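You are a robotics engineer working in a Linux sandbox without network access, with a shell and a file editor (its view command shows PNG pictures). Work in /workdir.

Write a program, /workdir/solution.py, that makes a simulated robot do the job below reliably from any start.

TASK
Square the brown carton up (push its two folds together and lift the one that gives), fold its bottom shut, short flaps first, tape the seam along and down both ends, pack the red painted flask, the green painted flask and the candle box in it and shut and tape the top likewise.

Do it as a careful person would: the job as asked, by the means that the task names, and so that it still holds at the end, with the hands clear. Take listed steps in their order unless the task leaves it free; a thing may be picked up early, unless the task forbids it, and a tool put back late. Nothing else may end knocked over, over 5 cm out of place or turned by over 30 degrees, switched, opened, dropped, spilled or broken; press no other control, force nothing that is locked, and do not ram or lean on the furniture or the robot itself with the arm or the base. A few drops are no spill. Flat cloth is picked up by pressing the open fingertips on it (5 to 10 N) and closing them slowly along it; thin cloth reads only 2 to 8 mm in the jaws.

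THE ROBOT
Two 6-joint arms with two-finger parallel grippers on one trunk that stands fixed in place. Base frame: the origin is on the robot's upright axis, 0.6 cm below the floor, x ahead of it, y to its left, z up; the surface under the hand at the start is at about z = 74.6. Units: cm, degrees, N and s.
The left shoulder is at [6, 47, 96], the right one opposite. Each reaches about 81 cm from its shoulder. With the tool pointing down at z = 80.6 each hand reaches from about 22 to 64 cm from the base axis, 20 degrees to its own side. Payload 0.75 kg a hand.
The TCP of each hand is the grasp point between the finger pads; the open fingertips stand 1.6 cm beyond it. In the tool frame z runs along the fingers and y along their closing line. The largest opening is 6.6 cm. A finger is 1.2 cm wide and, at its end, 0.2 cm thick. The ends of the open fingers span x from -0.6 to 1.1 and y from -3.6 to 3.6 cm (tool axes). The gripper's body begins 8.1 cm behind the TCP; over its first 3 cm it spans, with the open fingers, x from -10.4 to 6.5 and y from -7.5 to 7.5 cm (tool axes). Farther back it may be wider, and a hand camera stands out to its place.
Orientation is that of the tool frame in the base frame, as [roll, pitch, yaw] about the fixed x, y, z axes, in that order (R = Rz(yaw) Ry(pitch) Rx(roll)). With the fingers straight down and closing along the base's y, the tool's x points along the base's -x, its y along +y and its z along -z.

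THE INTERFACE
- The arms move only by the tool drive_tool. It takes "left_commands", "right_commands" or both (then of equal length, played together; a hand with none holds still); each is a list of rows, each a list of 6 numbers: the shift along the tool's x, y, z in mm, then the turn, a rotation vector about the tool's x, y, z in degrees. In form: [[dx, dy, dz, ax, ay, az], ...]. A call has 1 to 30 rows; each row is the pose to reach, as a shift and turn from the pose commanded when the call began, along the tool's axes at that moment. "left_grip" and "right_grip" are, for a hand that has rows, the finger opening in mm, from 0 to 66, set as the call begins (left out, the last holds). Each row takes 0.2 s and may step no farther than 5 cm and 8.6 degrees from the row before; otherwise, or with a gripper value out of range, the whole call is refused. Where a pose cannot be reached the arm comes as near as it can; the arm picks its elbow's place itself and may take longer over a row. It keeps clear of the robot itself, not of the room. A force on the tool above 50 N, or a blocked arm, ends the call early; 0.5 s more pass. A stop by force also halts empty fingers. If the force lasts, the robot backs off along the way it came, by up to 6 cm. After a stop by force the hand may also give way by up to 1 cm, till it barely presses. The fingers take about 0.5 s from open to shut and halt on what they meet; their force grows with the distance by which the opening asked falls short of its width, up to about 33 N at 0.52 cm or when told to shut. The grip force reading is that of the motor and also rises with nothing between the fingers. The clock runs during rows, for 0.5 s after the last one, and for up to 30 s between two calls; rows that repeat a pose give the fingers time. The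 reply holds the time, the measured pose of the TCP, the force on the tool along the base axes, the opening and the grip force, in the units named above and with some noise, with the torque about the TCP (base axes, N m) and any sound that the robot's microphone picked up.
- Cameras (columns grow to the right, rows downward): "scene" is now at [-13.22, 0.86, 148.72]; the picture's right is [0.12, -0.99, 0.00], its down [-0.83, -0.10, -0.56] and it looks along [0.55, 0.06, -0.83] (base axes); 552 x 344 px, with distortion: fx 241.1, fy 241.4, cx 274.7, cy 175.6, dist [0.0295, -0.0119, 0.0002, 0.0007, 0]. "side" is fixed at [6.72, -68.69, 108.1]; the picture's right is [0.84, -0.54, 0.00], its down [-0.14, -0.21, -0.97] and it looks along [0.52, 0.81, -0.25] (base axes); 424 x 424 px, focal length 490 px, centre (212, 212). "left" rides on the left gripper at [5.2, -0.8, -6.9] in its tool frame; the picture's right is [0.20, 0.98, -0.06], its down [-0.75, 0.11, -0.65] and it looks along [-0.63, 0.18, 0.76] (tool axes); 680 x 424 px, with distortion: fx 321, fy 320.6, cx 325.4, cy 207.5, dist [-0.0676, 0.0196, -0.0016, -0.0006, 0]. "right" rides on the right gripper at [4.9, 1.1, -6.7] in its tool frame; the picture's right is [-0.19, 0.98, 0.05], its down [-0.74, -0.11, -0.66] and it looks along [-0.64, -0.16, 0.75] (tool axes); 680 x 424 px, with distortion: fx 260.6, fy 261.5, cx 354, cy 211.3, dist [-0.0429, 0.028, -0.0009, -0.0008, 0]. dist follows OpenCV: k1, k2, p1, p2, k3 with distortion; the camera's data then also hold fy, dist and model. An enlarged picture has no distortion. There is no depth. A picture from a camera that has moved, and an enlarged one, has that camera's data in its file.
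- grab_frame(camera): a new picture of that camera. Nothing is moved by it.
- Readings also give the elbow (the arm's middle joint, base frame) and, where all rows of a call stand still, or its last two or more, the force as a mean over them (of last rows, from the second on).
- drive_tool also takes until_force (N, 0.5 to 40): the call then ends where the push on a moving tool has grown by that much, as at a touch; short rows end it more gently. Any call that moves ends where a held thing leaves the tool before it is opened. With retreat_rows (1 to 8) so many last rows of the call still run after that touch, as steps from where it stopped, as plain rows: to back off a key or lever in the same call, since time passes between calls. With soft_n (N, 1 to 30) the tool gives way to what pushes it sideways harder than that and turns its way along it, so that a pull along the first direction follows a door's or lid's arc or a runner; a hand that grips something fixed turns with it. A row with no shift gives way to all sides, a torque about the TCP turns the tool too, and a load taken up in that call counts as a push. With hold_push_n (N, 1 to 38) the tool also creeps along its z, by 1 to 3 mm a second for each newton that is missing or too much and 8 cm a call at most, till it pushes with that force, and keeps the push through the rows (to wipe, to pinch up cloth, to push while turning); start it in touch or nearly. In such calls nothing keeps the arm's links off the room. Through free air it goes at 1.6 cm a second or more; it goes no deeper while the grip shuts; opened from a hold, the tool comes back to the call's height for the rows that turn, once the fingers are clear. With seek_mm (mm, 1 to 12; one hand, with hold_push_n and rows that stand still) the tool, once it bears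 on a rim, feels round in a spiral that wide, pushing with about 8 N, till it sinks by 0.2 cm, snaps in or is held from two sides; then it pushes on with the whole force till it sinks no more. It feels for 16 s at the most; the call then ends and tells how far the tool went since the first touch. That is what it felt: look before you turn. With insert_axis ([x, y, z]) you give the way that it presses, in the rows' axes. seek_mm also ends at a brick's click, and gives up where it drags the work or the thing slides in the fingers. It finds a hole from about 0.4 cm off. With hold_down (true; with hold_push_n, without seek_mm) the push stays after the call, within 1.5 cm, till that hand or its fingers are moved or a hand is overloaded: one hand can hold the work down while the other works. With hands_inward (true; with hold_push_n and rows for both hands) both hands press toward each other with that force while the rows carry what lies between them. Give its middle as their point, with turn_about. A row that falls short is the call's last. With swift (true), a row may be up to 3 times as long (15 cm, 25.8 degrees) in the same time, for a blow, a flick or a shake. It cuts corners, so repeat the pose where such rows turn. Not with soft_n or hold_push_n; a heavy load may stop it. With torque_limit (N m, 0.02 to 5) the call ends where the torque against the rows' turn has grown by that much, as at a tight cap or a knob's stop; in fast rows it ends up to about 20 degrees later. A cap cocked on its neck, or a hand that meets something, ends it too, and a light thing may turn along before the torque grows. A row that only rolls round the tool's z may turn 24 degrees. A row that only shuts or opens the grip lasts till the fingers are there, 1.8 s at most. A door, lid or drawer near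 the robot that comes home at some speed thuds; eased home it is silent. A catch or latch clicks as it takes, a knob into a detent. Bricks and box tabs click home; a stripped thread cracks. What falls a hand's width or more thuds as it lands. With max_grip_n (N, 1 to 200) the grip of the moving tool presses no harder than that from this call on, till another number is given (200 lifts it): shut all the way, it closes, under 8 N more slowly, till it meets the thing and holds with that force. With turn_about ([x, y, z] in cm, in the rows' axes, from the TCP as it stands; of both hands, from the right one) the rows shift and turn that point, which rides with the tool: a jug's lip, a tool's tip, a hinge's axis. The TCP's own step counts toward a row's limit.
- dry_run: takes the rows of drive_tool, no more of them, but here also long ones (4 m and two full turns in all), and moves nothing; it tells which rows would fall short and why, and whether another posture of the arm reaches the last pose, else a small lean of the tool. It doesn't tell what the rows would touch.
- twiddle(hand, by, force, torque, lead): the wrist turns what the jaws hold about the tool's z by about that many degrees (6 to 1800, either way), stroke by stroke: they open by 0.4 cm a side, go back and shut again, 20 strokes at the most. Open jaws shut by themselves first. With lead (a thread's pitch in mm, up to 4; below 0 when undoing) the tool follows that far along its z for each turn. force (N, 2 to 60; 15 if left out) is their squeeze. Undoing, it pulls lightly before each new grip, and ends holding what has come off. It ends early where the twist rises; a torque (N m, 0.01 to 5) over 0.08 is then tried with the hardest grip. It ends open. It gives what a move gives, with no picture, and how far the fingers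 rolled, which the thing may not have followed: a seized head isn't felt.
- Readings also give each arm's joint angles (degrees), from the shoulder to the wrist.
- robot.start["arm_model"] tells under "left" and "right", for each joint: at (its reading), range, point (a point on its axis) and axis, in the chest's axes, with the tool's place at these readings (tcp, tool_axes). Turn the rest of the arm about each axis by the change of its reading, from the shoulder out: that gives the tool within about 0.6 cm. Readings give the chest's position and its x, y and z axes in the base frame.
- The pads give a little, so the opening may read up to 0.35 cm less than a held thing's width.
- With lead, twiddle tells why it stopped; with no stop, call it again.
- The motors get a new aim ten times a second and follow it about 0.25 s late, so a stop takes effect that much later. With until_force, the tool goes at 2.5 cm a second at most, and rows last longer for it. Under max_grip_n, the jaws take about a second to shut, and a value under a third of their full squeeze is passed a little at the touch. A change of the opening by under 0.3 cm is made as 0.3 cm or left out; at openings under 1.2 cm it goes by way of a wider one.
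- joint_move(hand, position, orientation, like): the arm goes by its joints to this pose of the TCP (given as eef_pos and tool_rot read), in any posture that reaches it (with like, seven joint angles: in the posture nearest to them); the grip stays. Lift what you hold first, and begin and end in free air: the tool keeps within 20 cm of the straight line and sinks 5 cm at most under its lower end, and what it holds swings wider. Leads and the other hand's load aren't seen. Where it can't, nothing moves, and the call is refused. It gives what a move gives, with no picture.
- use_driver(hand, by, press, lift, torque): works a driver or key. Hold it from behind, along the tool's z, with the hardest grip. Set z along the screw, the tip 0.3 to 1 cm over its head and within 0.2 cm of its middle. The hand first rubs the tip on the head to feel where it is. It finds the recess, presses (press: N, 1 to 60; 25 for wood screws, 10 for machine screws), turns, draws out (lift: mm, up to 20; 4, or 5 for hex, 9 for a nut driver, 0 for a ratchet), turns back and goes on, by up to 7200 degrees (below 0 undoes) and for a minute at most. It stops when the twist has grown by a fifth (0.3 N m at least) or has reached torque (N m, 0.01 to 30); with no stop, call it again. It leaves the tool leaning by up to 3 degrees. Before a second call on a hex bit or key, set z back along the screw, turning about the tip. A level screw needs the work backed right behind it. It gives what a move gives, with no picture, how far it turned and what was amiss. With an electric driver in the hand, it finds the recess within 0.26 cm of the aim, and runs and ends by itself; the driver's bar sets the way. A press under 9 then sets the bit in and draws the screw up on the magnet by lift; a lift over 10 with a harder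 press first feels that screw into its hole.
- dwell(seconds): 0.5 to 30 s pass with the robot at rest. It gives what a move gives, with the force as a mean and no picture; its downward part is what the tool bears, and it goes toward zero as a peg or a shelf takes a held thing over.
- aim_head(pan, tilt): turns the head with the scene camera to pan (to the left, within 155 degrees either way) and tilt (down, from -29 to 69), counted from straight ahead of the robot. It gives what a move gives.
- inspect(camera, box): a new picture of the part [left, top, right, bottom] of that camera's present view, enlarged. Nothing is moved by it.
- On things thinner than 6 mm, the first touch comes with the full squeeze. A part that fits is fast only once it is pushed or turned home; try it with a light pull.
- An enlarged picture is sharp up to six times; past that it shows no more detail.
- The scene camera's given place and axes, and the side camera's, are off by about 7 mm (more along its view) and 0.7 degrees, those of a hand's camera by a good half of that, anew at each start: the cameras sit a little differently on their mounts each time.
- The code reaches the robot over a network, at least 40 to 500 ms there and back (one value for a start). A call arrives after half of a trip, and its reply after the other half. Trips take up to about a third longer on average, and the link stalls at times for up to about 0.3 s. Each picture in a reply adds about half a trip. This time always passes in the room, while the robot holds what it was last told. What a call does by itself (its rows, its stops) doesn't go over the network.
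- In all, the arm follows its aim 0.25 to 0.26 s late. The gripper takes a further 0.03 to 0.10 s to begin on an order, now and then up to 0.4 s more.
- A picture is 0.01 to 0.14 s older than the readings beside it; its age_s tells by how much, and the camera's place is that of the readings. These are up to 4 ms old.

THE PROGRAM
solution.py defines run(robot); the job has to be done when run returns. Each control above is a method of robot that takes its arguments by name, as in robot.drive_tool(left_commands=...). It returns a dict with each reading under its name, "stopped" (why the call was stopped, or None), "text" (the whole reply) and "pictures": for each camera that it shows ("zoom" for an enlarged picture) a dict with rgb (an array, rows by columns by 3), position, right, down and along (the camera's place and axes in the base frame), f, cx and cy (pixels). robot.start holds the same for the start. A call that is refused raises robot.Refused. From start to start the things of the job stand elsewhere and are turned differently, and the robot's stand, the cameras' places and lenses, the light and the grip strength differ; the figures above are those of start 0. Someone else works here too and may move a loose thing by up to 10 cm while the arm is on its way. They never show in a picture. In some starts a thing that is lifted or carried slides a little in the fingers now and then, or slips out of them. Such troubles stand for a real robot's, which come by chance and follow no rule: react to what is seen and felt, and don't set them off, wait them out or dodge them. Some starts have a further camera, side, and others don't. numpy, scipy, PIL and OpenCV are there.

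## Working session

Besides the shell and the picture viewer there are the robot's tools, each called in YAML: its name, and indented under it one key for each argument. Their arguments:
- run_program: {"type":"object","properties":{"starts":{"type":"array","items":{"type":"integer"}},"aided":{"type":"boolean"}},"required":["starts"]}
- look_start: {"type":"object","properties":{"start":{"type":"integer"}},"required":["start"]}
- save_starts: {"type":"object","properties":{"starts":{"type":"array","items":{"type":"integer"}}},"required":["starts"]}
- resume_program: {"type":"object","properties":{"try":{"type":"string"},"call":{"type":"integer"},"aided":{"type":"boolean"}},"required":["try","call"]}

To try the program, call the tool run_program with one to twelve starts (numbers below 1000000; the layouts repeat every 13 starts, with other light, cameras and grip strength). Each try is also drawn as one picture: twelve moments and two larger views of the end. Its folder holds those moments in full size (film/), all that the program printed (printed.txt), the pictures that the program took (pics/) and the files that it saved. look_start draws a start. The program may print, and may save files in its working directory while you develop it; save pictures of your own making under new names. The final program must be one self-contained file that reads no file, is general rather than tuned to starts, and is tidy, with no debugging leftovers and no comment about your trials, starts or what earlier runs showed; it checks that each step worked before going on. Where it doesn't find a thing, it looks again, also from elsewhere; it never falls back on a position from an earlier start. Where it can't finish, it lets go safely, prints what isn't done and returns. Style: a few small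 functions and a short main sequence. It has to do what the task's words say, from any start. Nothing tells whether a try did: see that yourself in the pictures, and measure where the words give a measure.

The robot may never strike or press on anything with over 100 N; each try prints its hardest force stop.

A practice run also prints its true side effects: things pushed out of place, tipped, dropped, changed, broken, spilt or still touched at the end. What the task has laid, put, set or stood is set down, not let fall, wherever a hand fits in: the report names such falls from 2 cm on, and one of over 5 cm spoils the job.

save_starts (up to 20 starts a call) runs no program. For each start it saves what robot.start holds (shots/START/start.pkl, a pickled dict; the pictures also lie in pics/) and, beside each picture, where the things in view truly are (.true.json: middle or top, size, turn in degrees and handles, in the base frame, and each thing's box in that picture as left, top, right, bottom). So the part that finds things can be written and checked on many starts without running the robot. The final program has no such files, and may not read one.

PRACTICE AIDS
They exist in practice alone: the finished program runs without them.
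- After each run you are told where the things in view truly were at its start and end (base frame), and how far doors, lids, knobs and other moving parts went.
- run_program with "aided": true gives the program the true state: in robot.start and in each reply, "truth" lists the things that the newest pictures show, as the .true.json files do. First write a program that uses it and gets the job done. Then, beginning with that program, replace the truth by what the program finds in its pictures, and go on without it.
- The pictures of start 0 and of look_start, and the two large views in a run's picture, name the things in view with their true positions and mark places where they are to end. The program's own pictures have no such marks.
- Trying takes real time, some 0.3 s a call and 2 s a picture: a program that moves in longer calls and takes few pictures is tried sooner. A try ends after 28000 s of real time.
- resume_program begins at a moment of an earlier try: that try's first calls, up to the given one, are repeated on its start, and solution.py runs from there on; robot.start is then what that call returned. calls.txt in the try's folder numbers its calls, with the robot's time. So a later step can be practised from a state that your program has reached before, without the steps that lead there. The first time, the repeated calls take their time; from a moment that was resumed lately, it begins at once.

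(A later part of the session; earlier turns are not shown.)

```bash
cd /workdir; python3 -c "
from PIL import Image
W=Image.new('RGB',(552*3,344*4))
for i in range(12):
    W.paste(Image.open(f'shots/{i}/pics/000_scene.png'),((i%3)*552,(i//3)*344))
W.save('/tmp/a.png')
W=Image.new('RGB',(424*4,424*3))
for i in range(12):
    W.paste(Image.open(f'shots/{i}/pics/000_side.png'),((i%4)*424,(i//4)*424))
W.save('/tmp/b.png')
"
```

```text
(no output)
```

View /tmp/a.png

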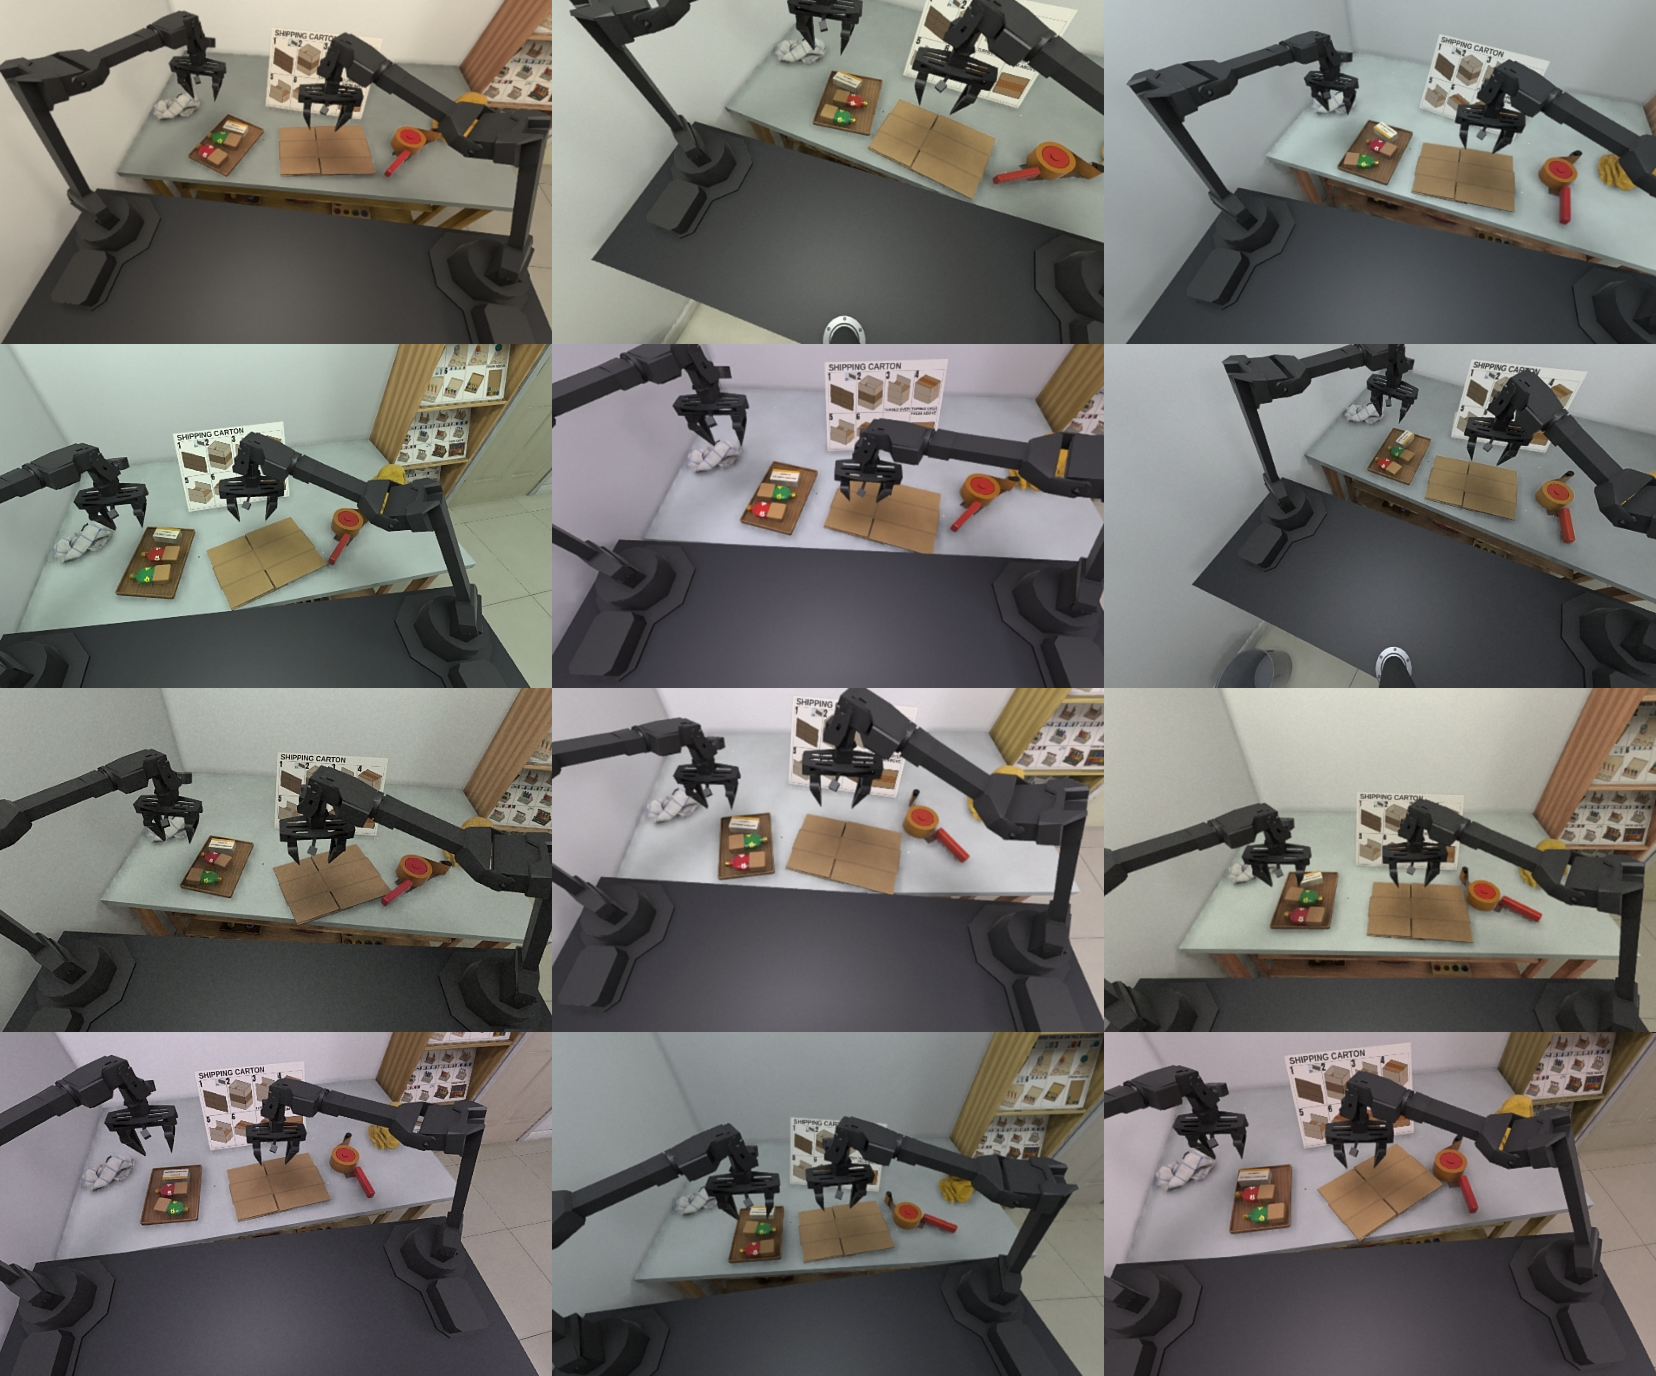

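View /tmp/b.png

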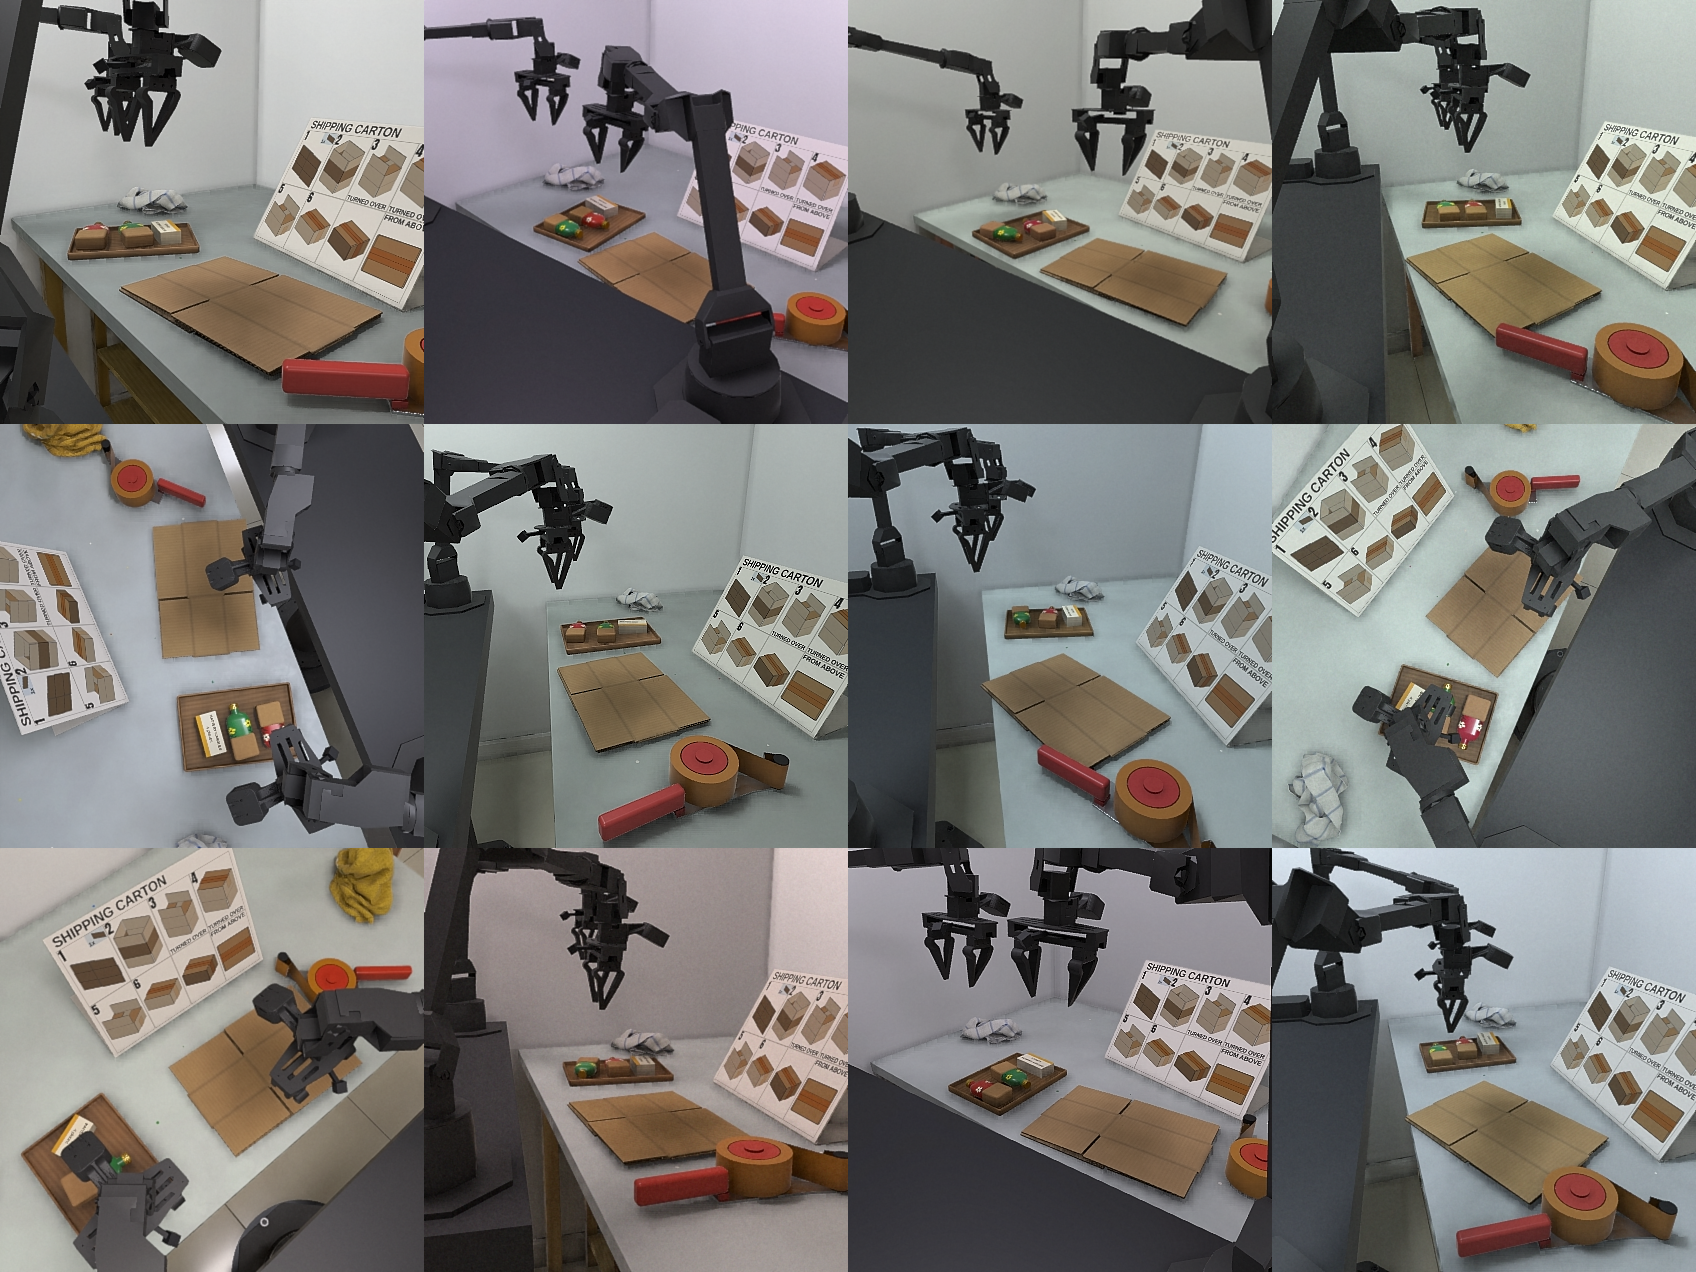

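```bash
cd /workdir; cat > solution.py <<'E'
import numpy as np, json
from scipy.spatial.transform import Rotation as Rot
def run(robot):
    print(json.dumps(robot.start.get('truth')))
    r=robot.joint_move(hand='right',position=[40,-42,100],orientation=[180,0,180])
    print(r['text']); print(list(r.keys()))
    r=robot.aim_head(pan=0,tilt=40)
    print(r['text'])
    r=robot.grab_frame(camera='scene'); print(list(r.keys()))
    print(json.dumps(r.get('truth')))
    r=robot.grab_frame(camera='right')
    print(json.dumps(r.get('truth')))
    r=robot.inspect(camera='scene',box=[240,90,380,200]); print({k:v for k,v in r['pictures']['zoom'].items() if k!='rgb'}, r['pictures']['zoom']['rgb'].shape)
    print(r['text'])
    r=robot.inspect(camera='side',box=[160,290,380,424])
    r=robot.inspect(camera='side',box=[270,120,424,310])
    r=robot.inspect(camera='side',box=[120,210,300,340])
    r=robot.drive_tool(right_commands=[[0,0,0,0,0,0]])
    print(r['text']); print(list(r.keys()), list(r['pictures']))
E
```

```text
(no output)
```

run_program:
  starts: [5]
  aided: true

```text
start 5: the program ran to its end; ended at 7 s after 9 calls; force stops 0; side effects: none; picture: runs/002_start5/film.png
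truly, at the start (base frame, cm): brown carton middle [47.4, 0.3, 75.0], turned -85.0 degrees; red painted flask middle [43.1, 28.6, 76.9], turned 75.0 degrees; brown carton inside top [43.5, 0.0, 82.7], turned -85.0 degrees; green painted flask middle [51.6, 26.0, 76.9], turned 78.0 degrees; candle box middle [60.5, 27.0, 76.8], turned -13.0 degrees; order tray middle [52.5, 26.0, 75.7], turned -92.0 degrees; brown carton left bottom flap middle [39.2, 2.1, 75.7], turned to 0.0 degrees (shut 90.0, open 0.0); brown carton front bottom flap middle [39.1, -0.4, 75.0], turned to 0.0 degrees (shut 90.0, open 0.0); brown carton back bottom flap middle [40.5, -15.4, 75.9], turned to 0.0 degrees (shut 90.0, open 0.0); brown carton left wall middle [47.2, 2.8, 75.7], turned to 2.0 degrees (shut 90.0, open 0.0); brown carton right bottom flap middle [41.1, -17.8, 75.3], turned to -0.0 degrees (shut 90.0, open 0.0); brown carton back wall middle [48.8, -14.6, 75.9], turned to 178.0 degrees (shut 90.0, open 0.0); brown carton right wall middle [49.1, -17.1, 75.3], turned to 2.0 degrees (shut 90.0, open 0.0); brown carton left top flap middle [55.1, 3.6, 75.7], turned to 0.0 degrees (shut 90.0, open 0.0); brown carton front top flap middle [55.8, 1.1, 75.0], turned to 0.0 degrees (shut 90.0, open 0.0); brown carton back top flap middle [57.2, -13.8, 75.9], turned to 0.0 degrees (shut 90.0, open 0.0)
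truly, at the end (base frame, cm): brown carton middle [47.4, 0.3, 75.0], turned -85.0 degrees; red painted flask middle [43.1, 28.6, 76.9], turned 75.0 degrees; brown carton inside top [43.5, 0.0, 82.7], turned -85.0 degrees; green painted flask middle [51.6, 26.0, 76.9], turned 78.0 degrees; candle box middle [60.5, 27.0, 76.8], turned -13.0 degrees; red tape gun middle [49.5, -38.3, 77.7], turned 9.0 degrees; order tray middle [52.5, 26.0, 75.7], turned -92.0 degrees; brown carton right bottom flap middle [41.1, -17.8, 75.3], turned to -0.0 degrees (shut 90.0, open 0.0); brown carton back bottom flap middle [40.5, -15.4, 75.9], turned to 0.0 degrees (shut 90.0, open 0.0); brown carton left wall middle [47.2, 2.8, 75.7], turned to 2.0 degrees (shut 90.0, open 0.0); brown carton right wall middle [49.1, -17.1, 75.3], turned to 2.0 degrees (shut 90.0, open 0.0); brown carton left bottom flap middle [39.2, 2.1, 75.7], turned to 0.0 degrees (shut 90.0, open 0.0); brown carton left top flap middle [55.1, 3.6, 75.7], turned to 0.0 degrees (shut 90.0, open 0.0); brown carton back wall middle [48.8, -14.6, 75.9], turned to 178.0 degrees (shut 90.0, open 0.0); brown carton front bottom flap middle [39.1, -0.4, 75.0], turned to 0.0 degrees (shut 90.0, open 0.0); brown carton right top flap middle [57.0, -16.3, 75.3], turned to -0.0 degrees (shut 90.0, open 0.0)
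truly, parts that move: brown carton left bottom flap turns from 90 (shut) to 0 (open) degrees: 0 at the start, 0 to 0 on the way, 0 at the end; brown carton front bottom flap turns from 90 (shut) to 0 (open) degrees: 0 at the start, 0 to 0 on the way, 0 at the end; brown carton back bottom flap turns from 90 (shut) to 0 (open) degrees: 0 at the start, 0 to 0 on the way, 0 at the end; brown carton left wall turns from 90 (shut) to 0 (open) degrees: 2 at the start, 2 to 2 on the way, 2 at the end; brown carton right bottom flap turns from 90 (shut) to 0 (open) degrees: -0 at the start, -0 to -0 on the way, -0 at the end; brown carton back wall turns from 90 (shut) to 0 (open) degrees: 178 at the start, 178 to 178 on the way, 178 at the end; brown carton right wall turns from 90 (shut) to 0 (open) degrees: 2 at the start, 2 to 2 on the way, 2 at the end; brown carton left top flap turns from 90 (shut) to 0 (open) degrees: 0 at the start, 0 to 0 on the way, 0 at the end
[90.0, 0.0]}, {"name": "brown carton left top flap", "centre": [55.1, 3.6, 75.7], "handles": [[58.1, 3.9, 75.7]], "moves": "turns", "axis": [-0.09, 1.0, -0.03], "pivot": [51.3, 3.2, 75.7], "now": 0.0, "shut_open": [90.0, 0.0]}, {"name": "brown carton back wall", "centre": [48.8, -14.6, 75.9], "moves": "turns", "axis": [-1.0, -0.09, 0.0], "pivot": [49.8, -24.5, 75.7], "now": 178.0, "shut_open": [90.0, 0.0]}, {"name": "brown carton front bottom flap", "centre": [39.1, -0.4, 75.0], "handles": [[35.8, 2.5, 75.0]], "moves": "turns", "axis": [-0.09, 1.0, 0.0], "pivot": [42.9, -0.1, 75.0], "now": 0.0, "shut_open": [90.0, 0.0]}, {"name": "brown carton right top flap", "centre": [57.0, -16.3, 75.3], "handles": [[60.0, -16.1, 75.3]], "moves": "turns", "axis": [0.09, -1.0, 0.03], "pivot": [53.2, -16.7, 75.3], "now": -0.0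, "shut_open": [90.0, 0.0]}]
{'position': array([-11.59,   0.  , 151.09]), 'right': array([-3.e-04, -1.e+00,  0.e+00]), 'down': array([-6.444e-01,  2.000e-04, -7.647e-01]), 'along': array([ 7.647e-01, -2.000e-04, -6.444e-01]), 'f': 689.5, 'cx': 200.5, 'cy': 251.7, 'age_s': 0.038} (347, 552, 3)
3.16 times; it has an f, cx and cy of its own
time_s: 6.5
left_eef_pos: [43.37, 27.48, 101.55]
left_tool_rot: [179.4, -0.9, 179.8]
left_ft_force: [-0.1, 0.3, 0.1]
left_mean force: [1.01, -0.58, 1.08]
left_wrist_torque: [-0.08, 0.02, 0.02]
left_grip_width: 6.59
left_grip_force: 0.1
left_joint angles: [27.6, 13.2, 0.0, 81.3, -0.1, 86.7, 27.4]
left_elbow: [17.21, 41.1, 123.9]
right_eef_pos: [39.98, -41.86, 99.15]
right_tool_rot: [-179.8, -1.4, -179.9]
right_ft_force: [8.0, 0.3, 1.3]
right_mean force: [7.49, 1.6, 1.17]
right_wrist_torque: [0.01, 0.16, -0.01]
right_grip_width: 6.59
right_grip_force: 0.1
right_joint angles: [8.6, -0.5, 0.0, 103.9, 0.0, 78.1, 8.4]
right_elbow: [11.6, -46.2, 126.08]
right joints allow a turn about the tool's z of: [160.0, -180.0]
chest position: [0.01, 0.01, 96.01]
chest axes: [[1.0, 0.0, 0.0], [0.0, 1.0, 0.0], [0.0, 0.0, 1.0]]
head pan, tilt: [0.0, 40.1]
['stopped', 'text', 'time_s', 'left_eef_pos', 'left_tool_rot', 'left_ft_force', 'left_mean force', 'left_wrist_torque', 'left_grip_width', 'left_grip_force', 'left_joint angles', 'left_elbow', 'right_eef_pos', 'right_tool_rot', 'right_ft_force', 'right_mean force', 'right_wrist_torque', 'right_grip_width', 'right_grip_force', 'right_joint angles', 'right_elbow', "right joints allow a turn about the tool's z of", 'chest position', 'chest axes', 'head pan, tilt', 'truth', 'pictures'] []
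```

```bash
cd /workdir; ls -R runs/002_start5; cat runs/002_start5/calls.txt; grep -o '{"name": "red tape[^}]*}' runs/002_start5/printed.txt; grep -v '^\[{' runs/002_start5/printed.txt | head -30; grep -o '"name": "[^"]*"' runs/002_start5/printed.txt | sort | uniq -c
cat > mont.py <<'E'
import sys
from PIL import Image
# usage: mont.py out cols scale files...
out=sys.argv[1]; cols=int(sys.argv[2]); sc=float(sys.argv[3])
ims=[Image.open(f).convert('RGB') for f in sys.argv[4:]]
ims=[i.resize((int(i.width*sc),int(i.height*sc)),Image.LANCZOS) for i in ims]
w=max(i.width for i in ims); h=max(i.height for i in ims)
W=Image.new('RGB',(w*cols,h*((len(ims)+cols-1)//cols)))
for k,i in enumerate(ims): W.paste(i,((k%cols)*w,(k//cols)*h))
W.save(out)
E
python3 mont.py /tmp/a.png 3 1 runs/002_start5/pics/00[1-9]*.png
```

```text
runs/002_start5:
calls.txt
film
film.png
pics
printed.txt
solution.py

runs/002_start5/film:
00_0s.png
01_0s.png
02_0s.png
03_4s.png
04_4s.png
05_4s.png
06_4s.png
07_4s.png
08_4s.png
09_7s.png
10_7s.png
11_7s.png

runs/002_start5/pics:
000_left.json
000_left.png
000_right.json
000_right.png
000_scene.json
000_scene.png
000_side.json
000_side.png
003_scene.json
003_scene.png
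004_right.json
004_right.png
005_zoom.json
005_zoom.png
006_zoom.json
006_zoom.png
007_zoom.json
007_zoom.png
008_zoom.json
008_zoom.png
1 2.0 s joint_move
2 3.5 s aim_head
3 3.8 s grab_frame
4 4.1 s grab_frame
5 4.4 s inspect
6 4.8 s inspect
7 5.1 s inspect
8 5.4 s inspect
9 6.5 s drive_tool
{"name": "red tape gun", "centre": [49.5, -38.3, 77.7], "size": [30.7, 12.5, 5.8], "yaw": 9.0, "tilt": 0, "foot_top_z": [74.8, 80.6], "handles": [[40.6, -41.6, 77.7]]}
{"name": "red tape gun", "centre": [49.5, -38.3, 77.7], "size": [30.7, 12.5, 5.8], "yaw": 9.0, "tilt": 0, "foot_top_z": [74.8, 80.6], "handles": [[40.6, -41.6, 77.7]]}
time_s: 2.0
left_eef_pos: [43.34, 27.42, 101.55]
left_tool_rot: [179.6, -1.0, 179.8]
left_ft_force: [-0.7, -0.5, -0.4]
left_wrist_torque: [0.05, -0.03, 0.01]
left_grip_width: 6.59
left_grip_force: 0.1
left_joint angles: [27.6, 13.2, 0.0, 81.3, 0.1, 86.7, 27.4]
left_elbow: [17.21, 41.1, 123.9]
right_eef_pos: [40.01, -41.86, 99.16]
right_tool_rot: [-179.8, -1.4, -179.9]
right_ft_force: [7.1, 1.1, 0.9]
right_wrist_torque: [-0.01, 0.16, -0.04]
right_grip_width: 6.59
right_grip_force: 0.1
right_joint angles: [8.6, -0.5, 0.0, 103.8, 0.0, 78.2, 8.4]
right_elbow: [11.6, -46.21, 125.99]
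chest position: [0.01, 0.01, 96.01]
chest axes: [[1.0, -0.0001, 0.0], [0.0001, 1.0, 0.0], [0.0, 0.0, 1.0]]
head pan, tilt: [22.7, 60.6]
['stopped', 'text', 'time_s', 'left_eef_pos', 'left_tool_rot', 'left_ft_force', 'left_wrist_torque', 'left_grip_width', 'left_grip_force', 'left_joint angles', 'left_elbow', 'right_eef_pos', 'right_tool_rot', 'right_ft_force', 'right_wrist_torque', 'right_grip_width', 'right_grip_force', 'right_joint angles', 'right_elbow', 'chest position', 'chest axes', 'head pan, tilt', 'truth', 'pictures']
time_s: 3.5
left_eef_pos: [43.37, 27.48, 101.55]
left_tool_rot: [179.4, -0.9, 179.8]
left_ft_force: [1.3, -0.2, 0.4]
left_wrist_torque: [-0.04, 0.01, -0.03]
left_grip_width: 6.59
left_grip_force: 0.0
left_joint angles: [27.6, 13.2, 0.0, 81.3, -0.1, 86.7, 27.4]
left_elbow: [17.21, 41.1, 123.9]
      3 "name": "brown carton back bottom flap"
      1 "name": "brown carton back top flap"
      3 "name": "brown carton back wall"
      3 "name": "brown carton front bottom flap"
      1 "name": "brown carton front top flap"
      3 "name": "brown carton inside"
      3 "name": "brown carton left bottom flap"
      3 "name": "brown carton left top flap"
      3 "name": "brown carton left wall"
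      3 "name": "brown carton right bottom flap"
      2 "name": "brown carton right top flap"
      3 "name": "brown carton right wall"
      3 "name": "brown carton"
      3 "name": "candle box"
      3 "name": "green painted flask"
      3 "name": "order tray"
      3 "name": "red painted flask"
      2 "name": "red tape gun"
```

View /tmp/a.png

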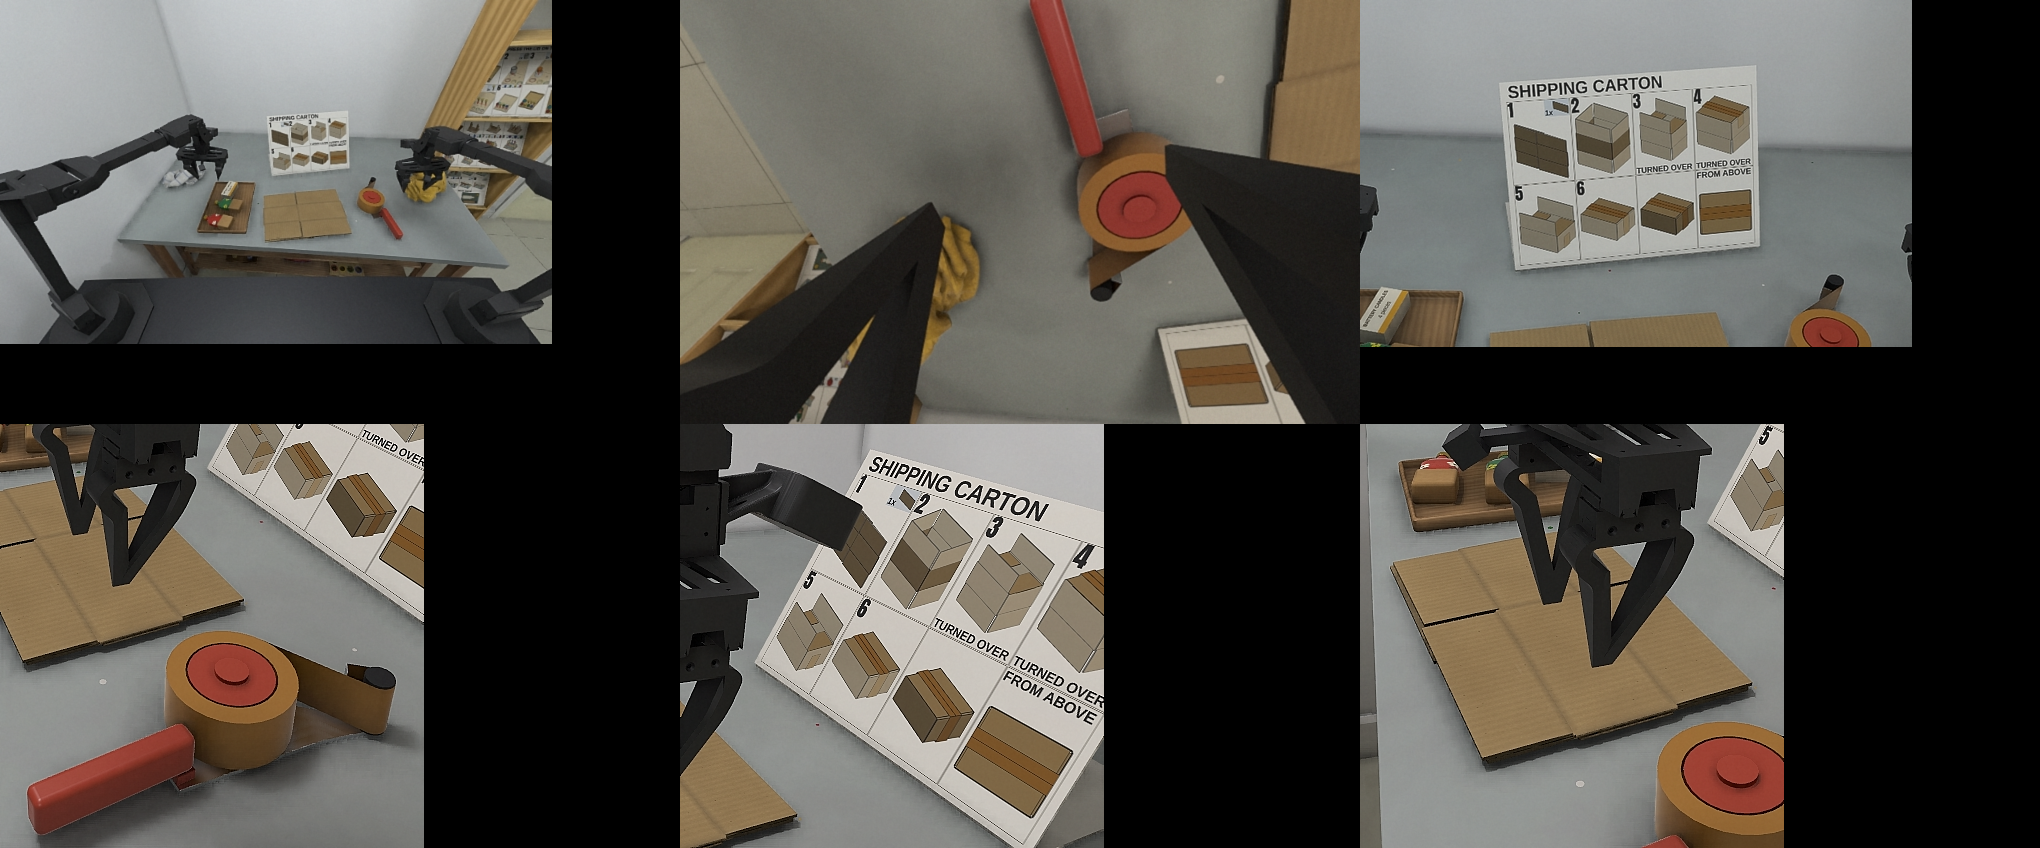

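View /workdir/runs/002_start5/film.png

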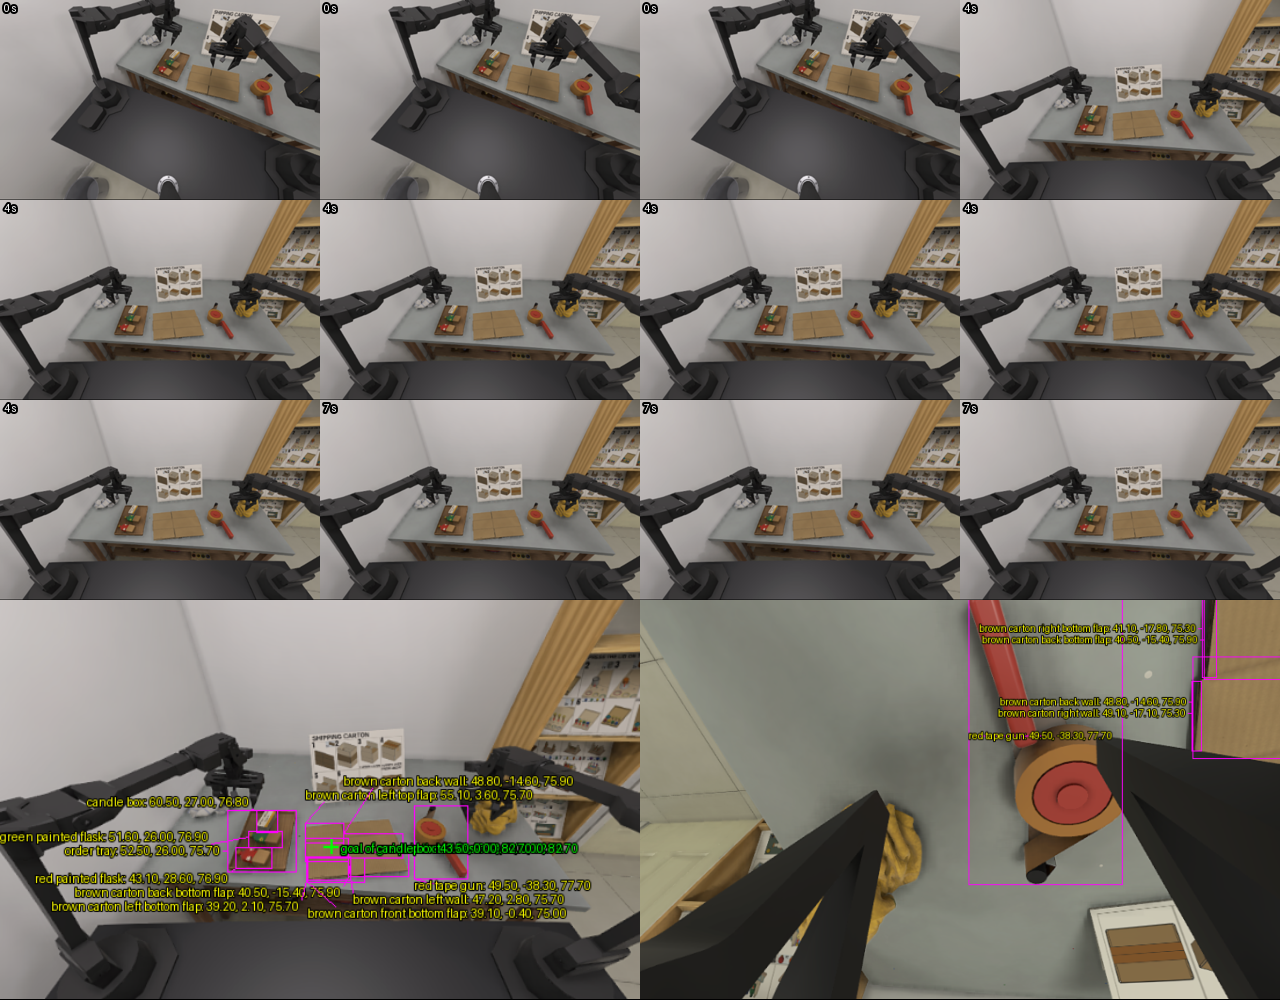

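```bash
cd /workdir; mkdir -p dev; cat > dev/lib.py <<'E'
import numpy as np, json, cv2
from scipy.spatial.transform import Rotation as Rot

def unit(v):
    v=np.asarray(v,float); return v/np.linalg.norm(v)
def rot(axis,deg):
    return Rot.from_rotvec(unit(axis)*np.radians(deg)).as_matrix()
def pose(p,R):
    T=np.eye(4); T[:3,:3]=R; T[:3,3]=p; return T
def aim(z,y):
    z=unit(z); y=np.asarray(y,float); y=unit(y-z*(y@z)); return np.column_stack([np.cross(y,z),y,z])
X,Y,Z=np.eye(3)
DOWN=aim(-Z,Y)
def project(pic,P):
    P=np.atleast_2d(P)-pic['position']
    z=P@pic['along']; x=P@pic['right']/z; y=P@pic['down']/z
    k1,k2,p1,p2,k3=pic.get('dist',[0]*5)
    r=x*x+y*y; k=1+k1*r+k2*r*r+k3*r**3
    return np.c_[pic['cx']+pic['f']*(x*k+2*p1*x*y+p2*(r+2*x*x)),pic['cy']+pic.get('fy',pic['f'])*(y*k+p1*(r+2*y*y)+2*p2*x*y)]
np.set_printoptions(precision=2,suppress=True,linewidth=200)
class Bot:
    def __init__(s,robot):
        s.robot=robot; s.r=robot.start; s.truth={}; s.pics=dict(robot.start.get('pictures',{})); s.note(robot.start)
        if 'left_eef_pos' not in robot.start: s.note(robot.dwell(seconds=0.5))
        s.cmd={h:s.meas(h) for h in('left','right')}
    def note(s,r):
        if 'left_eef_pos' in r: s.r=r
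        for t in r.get('truth') or []: s.truth[t['name'].replace('brown carton ','')]=t
        s.pics.update(r.get('pictures',{}))
        if r.get('stopped'): print('  STOPPED',r['stopped'])
        for l in r['text'].split('\n'):
            if not l.startswith(('time_s','left_','right_','chest','head pan','left joints','right joints')) and 'of its own' not in l and l.strip(): print('  TXT',l)
        return r
    def meas(s,h):
        return pose(s.r[h+'_eef_pos'],Rot.from_euler('xyz',s.r[h+'_tool_rot'],degrees=True).as_matrix())
    def jm(s,h,T,**k):
        s.note(s.robot.joint_move(hand=h,position=[float(v) for v in T[:3,3]],orientation=[float(v) for v in Rot.from_matrix(T[:3,:3]).as_euler('xyz',degrees=True)],**k)); s.cmd[h]=T.copy()
    def move(s,left=None,right=None,step=2.0,turn=6.0,hold=0,**k):
        ways={h:([w] if isinstance(w,np.ndarray) and w.ndim==2 else list(w)) for h,w in(('left',left),('right',right)) if w is not None}
        n=max(len(w) for w in ways.values())
        rows={h:[] for h in ways}; last={h:s.cmd[h] for h in ways}
        for i in range(n):
            tg={h:w[min(i,len(w)-1)] for h,w in ways.items()}
            dv={h:(tg[h][:3,3]-last[h][:3,3],Rot.from_matrix(last[h][:3,:3].T@tg[h][:3,:3]).as_rotvec()) for h in ways}
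            m=int(max(1,*[np.ceil(max(np.linalg.norm(d)/step,np.degrees(np.linalg.norm(v))/turn)-1e-6) for d,v in dv.values()]))
            for h in ways:
                for j in range(1,m+1):
                    rows[h].append(pose(last[h][:3,3]+dv[h][0]*j/m,last[h][:3,:3]@Rot.from_rotvec(dv[h][1]*j/m).as_matrix()))
            last=tg
        for h in ways: rows[h]+=[rows[h][-1]]*hold
        N=len(rows[h])
        for a in range(0,N,30):
            args=dict(k)
            for h in ways:
                inv=np.linalg.inv(s.cmd[h])
                args[h+'_commands']=[[float(v) for v in np.r_[(inv@T)[:3,3]*10,Rot.from_matrix((inv@T)[:3,:3]).as_rotvec(degrees=True)]] for T in rows[h][a:a+30]]
            r=s.note(s.robot.drive_tool(**args))
            if r['stopped']:
                for h in ways: s.cmd[h]=s.meas(h)
                return r
            for h in ways: s.cmd[h]=rows[h][a:a+30][-1]
        return r
    def grip(s,h,mm,n=3,**k):
        return s.move(**{h:s.cmd[h],h+'_grip':mm},hold=n-1,**k)
    def grab(s,cam):
        return s.note(s.robot.grab_frame(camera=cam))['pictures'][cam]
    def zoom(s,cam,P,rad):
        if cam not in s.pics or cam in('left','right'): s.grab(cam)
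        pic=s.pics[cam]; u,v=project(pic,np.array(P,float))[0]
        H,W=pic['rgb'].shape[:2]
        r=rad*pic['f']/((np.array(P)-pic['position'])@pic['along'])
        box=[max(0,int(u-r*W/H)),max(0,int(v-r)),min(W,int(u+r*W/H)),min(H,int(v+r))]
        return s.note(s.robot.inspect(camera=cam,box=box))['pictures']['zoom']
    def head(s,pan,tilt):
        s.note(s.robot.aim_head(pan=pan,tilt=tilt)); s.grab('scene')
    def show(s,tag='',hands=('left','right')):
        for h in hands:
            M=s.meas(h); C=s.cmd[h]
            print(f"{tag} t={s.r['time_s']} {h[0]} p",M[:3,3],'err',M[:3,3]-C[:3,3],Rot.from_matrix(M[:3,:3]@C[:3,:3].T).as_rotvec(degrees=True).round(1),'F',s.r[h+'_ft_force'],'g',s.r[h+'_grip_width'])
    def state(s,tag=''):
        t=s.truth
        c=t.get('brown carton',{})
        print(tag,'carton',c.get('centre'),c.get('yaw'),c.get('tilt'),'walls',[t.get(n+' wall',{}).get('now') for n in('right','back','left')],'bot LRFB',[t.get(n+' bottom flap',{}).get('now') for n in('left','right','front','back')],'top',[t.get(n+' top flap',{}).get('now') for n in('left','right','front','back')])
E
cat > mk.sh <<'E'
#!/bin/bash
# mk.sh exp.py : solution.py = lib + experiment
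cat /workdir/dev/lib.py "$@" > /workdir/solution.py; python3 -m py_compile /workdir/solution.py
E
chmod +x mk.sh
cat > dev/e1.py <<'E'
def run(robot):
    b=Bot(robot)
    b.jm('right',pose([35,-20,110],DOWN))
    b.head(-10,45)
    b.zoom('side',[62,-37,78],4.5)
    b.zoom('side',[50,-38,78],9)
    b.zoom('scene',[62,-37,78],5)
    b.zoom('scene',[50,-38,78],14)
    b.zoom('scene',[50,27,78],12)
    b.zoom('scene',[80,-20,82],6)
    b.jm('right',pose([66,-37,90],DOWN)); b.show()
    b.zoom('right',[62,-36,78],5)
    b.jm('right',pose([62,-24,90],rot(Z,-90)@DOWN)); b.show()
    b.zoom('right',[61,-36,78],5)
    b.jm('right',pose([62,-48,90],rot(Z,90)@DOWN)); b.show()
    b.zoom('right',[61,-36,78],5)
E
./mk.sh dev/e1.py
```

```text
(no output)
```

run_program:
  starts: [5]
  aided: true

```text
start 5: the program crashed; ended at 6 s after 10 calls; force stops 0; side effects: none; picture: runs/003_start5/film.png
truly, at the start (base frame, cm): brown carton middle [47.4, 0.3, 75.0], turned -85.0 degrees; red painted flask middle [43.1, 28.6, 76.9], turned 75.0 degrees; brown carton inside top [43.5, 0.0, 82.7], turned -85.0 degrees; green painted flask middle [51.6, 26.0, 76.9], turned 78.0 degrees; candle box middle [60.5, 27.0, 76.8], turned -13.0 degrees; order tray middle [52.5, 26.0, 75.7], turned -92.0 degrees; brown carton left bottom flap middle [39.2, 2.1, 75.7], turned to 0.0 degrees (shut 90.0, open 0.0); brown carton front bottom flap middle [39.1, -0.4, 75.0], turned to 0.0 degrees (shut 90.0, open 0.0); brown carton back bottom flap middle [40.5, -15.4, 75.9], turned to 0.0 degrees (shut 90.0, open 0.0); brown carton left wall middle [47.2, 2.8, 75.7], turned to 2.0 degrees (shut 90.0, open 0.0); brown carton right bottom flap middle [41.1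, -17.8, 75.3], turned to -0.0 degrees (shut 90.0, open 0.0); brown carton back wall middle [48.8, -14.6, 75.9], turned to 178.0 degrees (shut 90.0, open 0.0); brown carton right wall middle [49.1, -17.1, 75.3], turned to 2.0 degrees (shut 90.0, open 0.0); brown carton left top flap middle [55.1, 3.6, 75.7], turned to 0.0 degrees (shut 90.0, open 0.0); brown carton front top flap middle [55.8, 1.1, 75.0], turned to 0.0 degrees (shut 90.0, open 0.0); brown carton back top flap middle [57.2, -13.8, 75.9], turned to 0.0 degrees (shut 90.0, open 0.0)
truly, at the end (base frame, cm): brown carton middle [47.4, 0.3, 75.0], turned -85.0 degrees; red painted flask middle [43.1, 28.6, 76.9], turned 75.0 degrees; brown carton inside top [43.5, 0.0, 82.7], turned -85.0 degrees; green painted flask middle [51.6, 26.0, 76.9], turned 78.0 degrees; candle box middle [60.5, 27.0, 76.8], turned -13.0 degrees; order tray middle [52.5, 26.0, 75.7], turned -92.0 degrees; brown carton back bottom flap middle [40.5, -15.4, 75.9], turned to 0.0 degrees (shut 90.0, open 0.0); brown carton right bottom flap middle [41.1, -17.8, 75.3], turned to -0.0 degrees (shut 90.0, open 0.0); brown carton left wall middle [47.2, 2.8, 75.7], turned to 2.0 degrees (shut 90.0, open 0.0); brown carton back wall middle [48.8, -14.6, 75.9], turned to 178.0 degrees (shut 90.0, open 0.0); brown carton right wall middle [49.1, -17.1, 75.3], turned to 2.0 degrees (shut 90.0, open 0.0); brown carton left bottom flap middle [39.2, 2.1, 75.7], turned to 0.0 degrees (shut 90.0, open 0.0); brown carton left top flap middle [55.1, 3.6, 75.7], turned to 0.0 degrees (shut 90.0, open 0.0); brown carton front bottom flap middle [39.1, -0.4, 75.0], turned to 0.0 degrees (shut 90.0, open 0.0); brown carton front top flap middle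 [55.8, 1.1, 75.0], turned to 0.0 degrees (shut 90.0, open 0.0); red tape gun middle [49.5, -38.3, 77.7], turned 9.0 degrees
truly, parts that move: brown carton left bottom flap turns from 90 (shut) to 0 (open) degrees: 0 at the start, 0 to 0 on the way, 0 at the end; brown carton front bottom flap turns from 90 (shut) to 0 (open) degrees: 0 at the start, 0 to 0 on the way, 0 at the end; brown carton back bottom flap turns from 90 (shut) to 0 (open) degrees: 0 at the start, 0 to 0 on the way, 0 at the end; brown carton left wall turns from 90 (shut) to 0 (open) degrees: 2 at the start, 2 to 2 on the way, 2 at the end; brown carton right bottom flap turns from 90 (shut) to 0 (open) degrees: -0 at the start, -0 to -0 on the way, -0 at the end; brown carton back wall turns from 90 (shut) to 0 (open) degrees: 178 at the start, 178 to 178 on the way, 178 at the end; brown carton right wall turns from 90 (shut) to 0 (open) degrees: 2 at the start, 2 to 2 on the way, 2 at the end; brown carton left top flap turns from 90 (shut) to 0 (open) degrees: 0 at the start, 0 to 0 on the way, 0 at the end
  TXT taken
Traceback (most recent call last):
  File "solution.py", line 94, in run
    b.jm('right',pose([66,-37,90],DOWN)); b.show()
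    ~~~~^^^^^^^^^^^^^^^^^^^^^^^^^^^^^^^^
  File "solution.py", line 37, in jm
    s.note(s.robot.joint_move(hand=h,position=[float(v) for v in T[:3,3]],orientation=[float(v) for v in Rot.from_matrix(T[:3,:3]).as_euler('xyz',degrees=True)],**k)); s.cmd[h]=T.copy()
           ~~~~~~~~~~~~~~~~~~^^^^^^^^^^^^^^^^^^^^^^^^^^^^^^^^^^^^^^^^^^^^^^^^^^^^^^^^^^^^^^^^^^^^^^^^^^^^^^^^^^^^^^^^^^^^^^^^^^^^^^^^^^^^^^^^^^^^^^^^^^^^^^^^^^^^^^^^
Refused: it found no way there; nothing moved
```

```bash
cd /workdir; python3 mont.py /tmp/a.png 3 1.2 runs/003_start5/pics/*zoom.png
```

```text
(no output)
```

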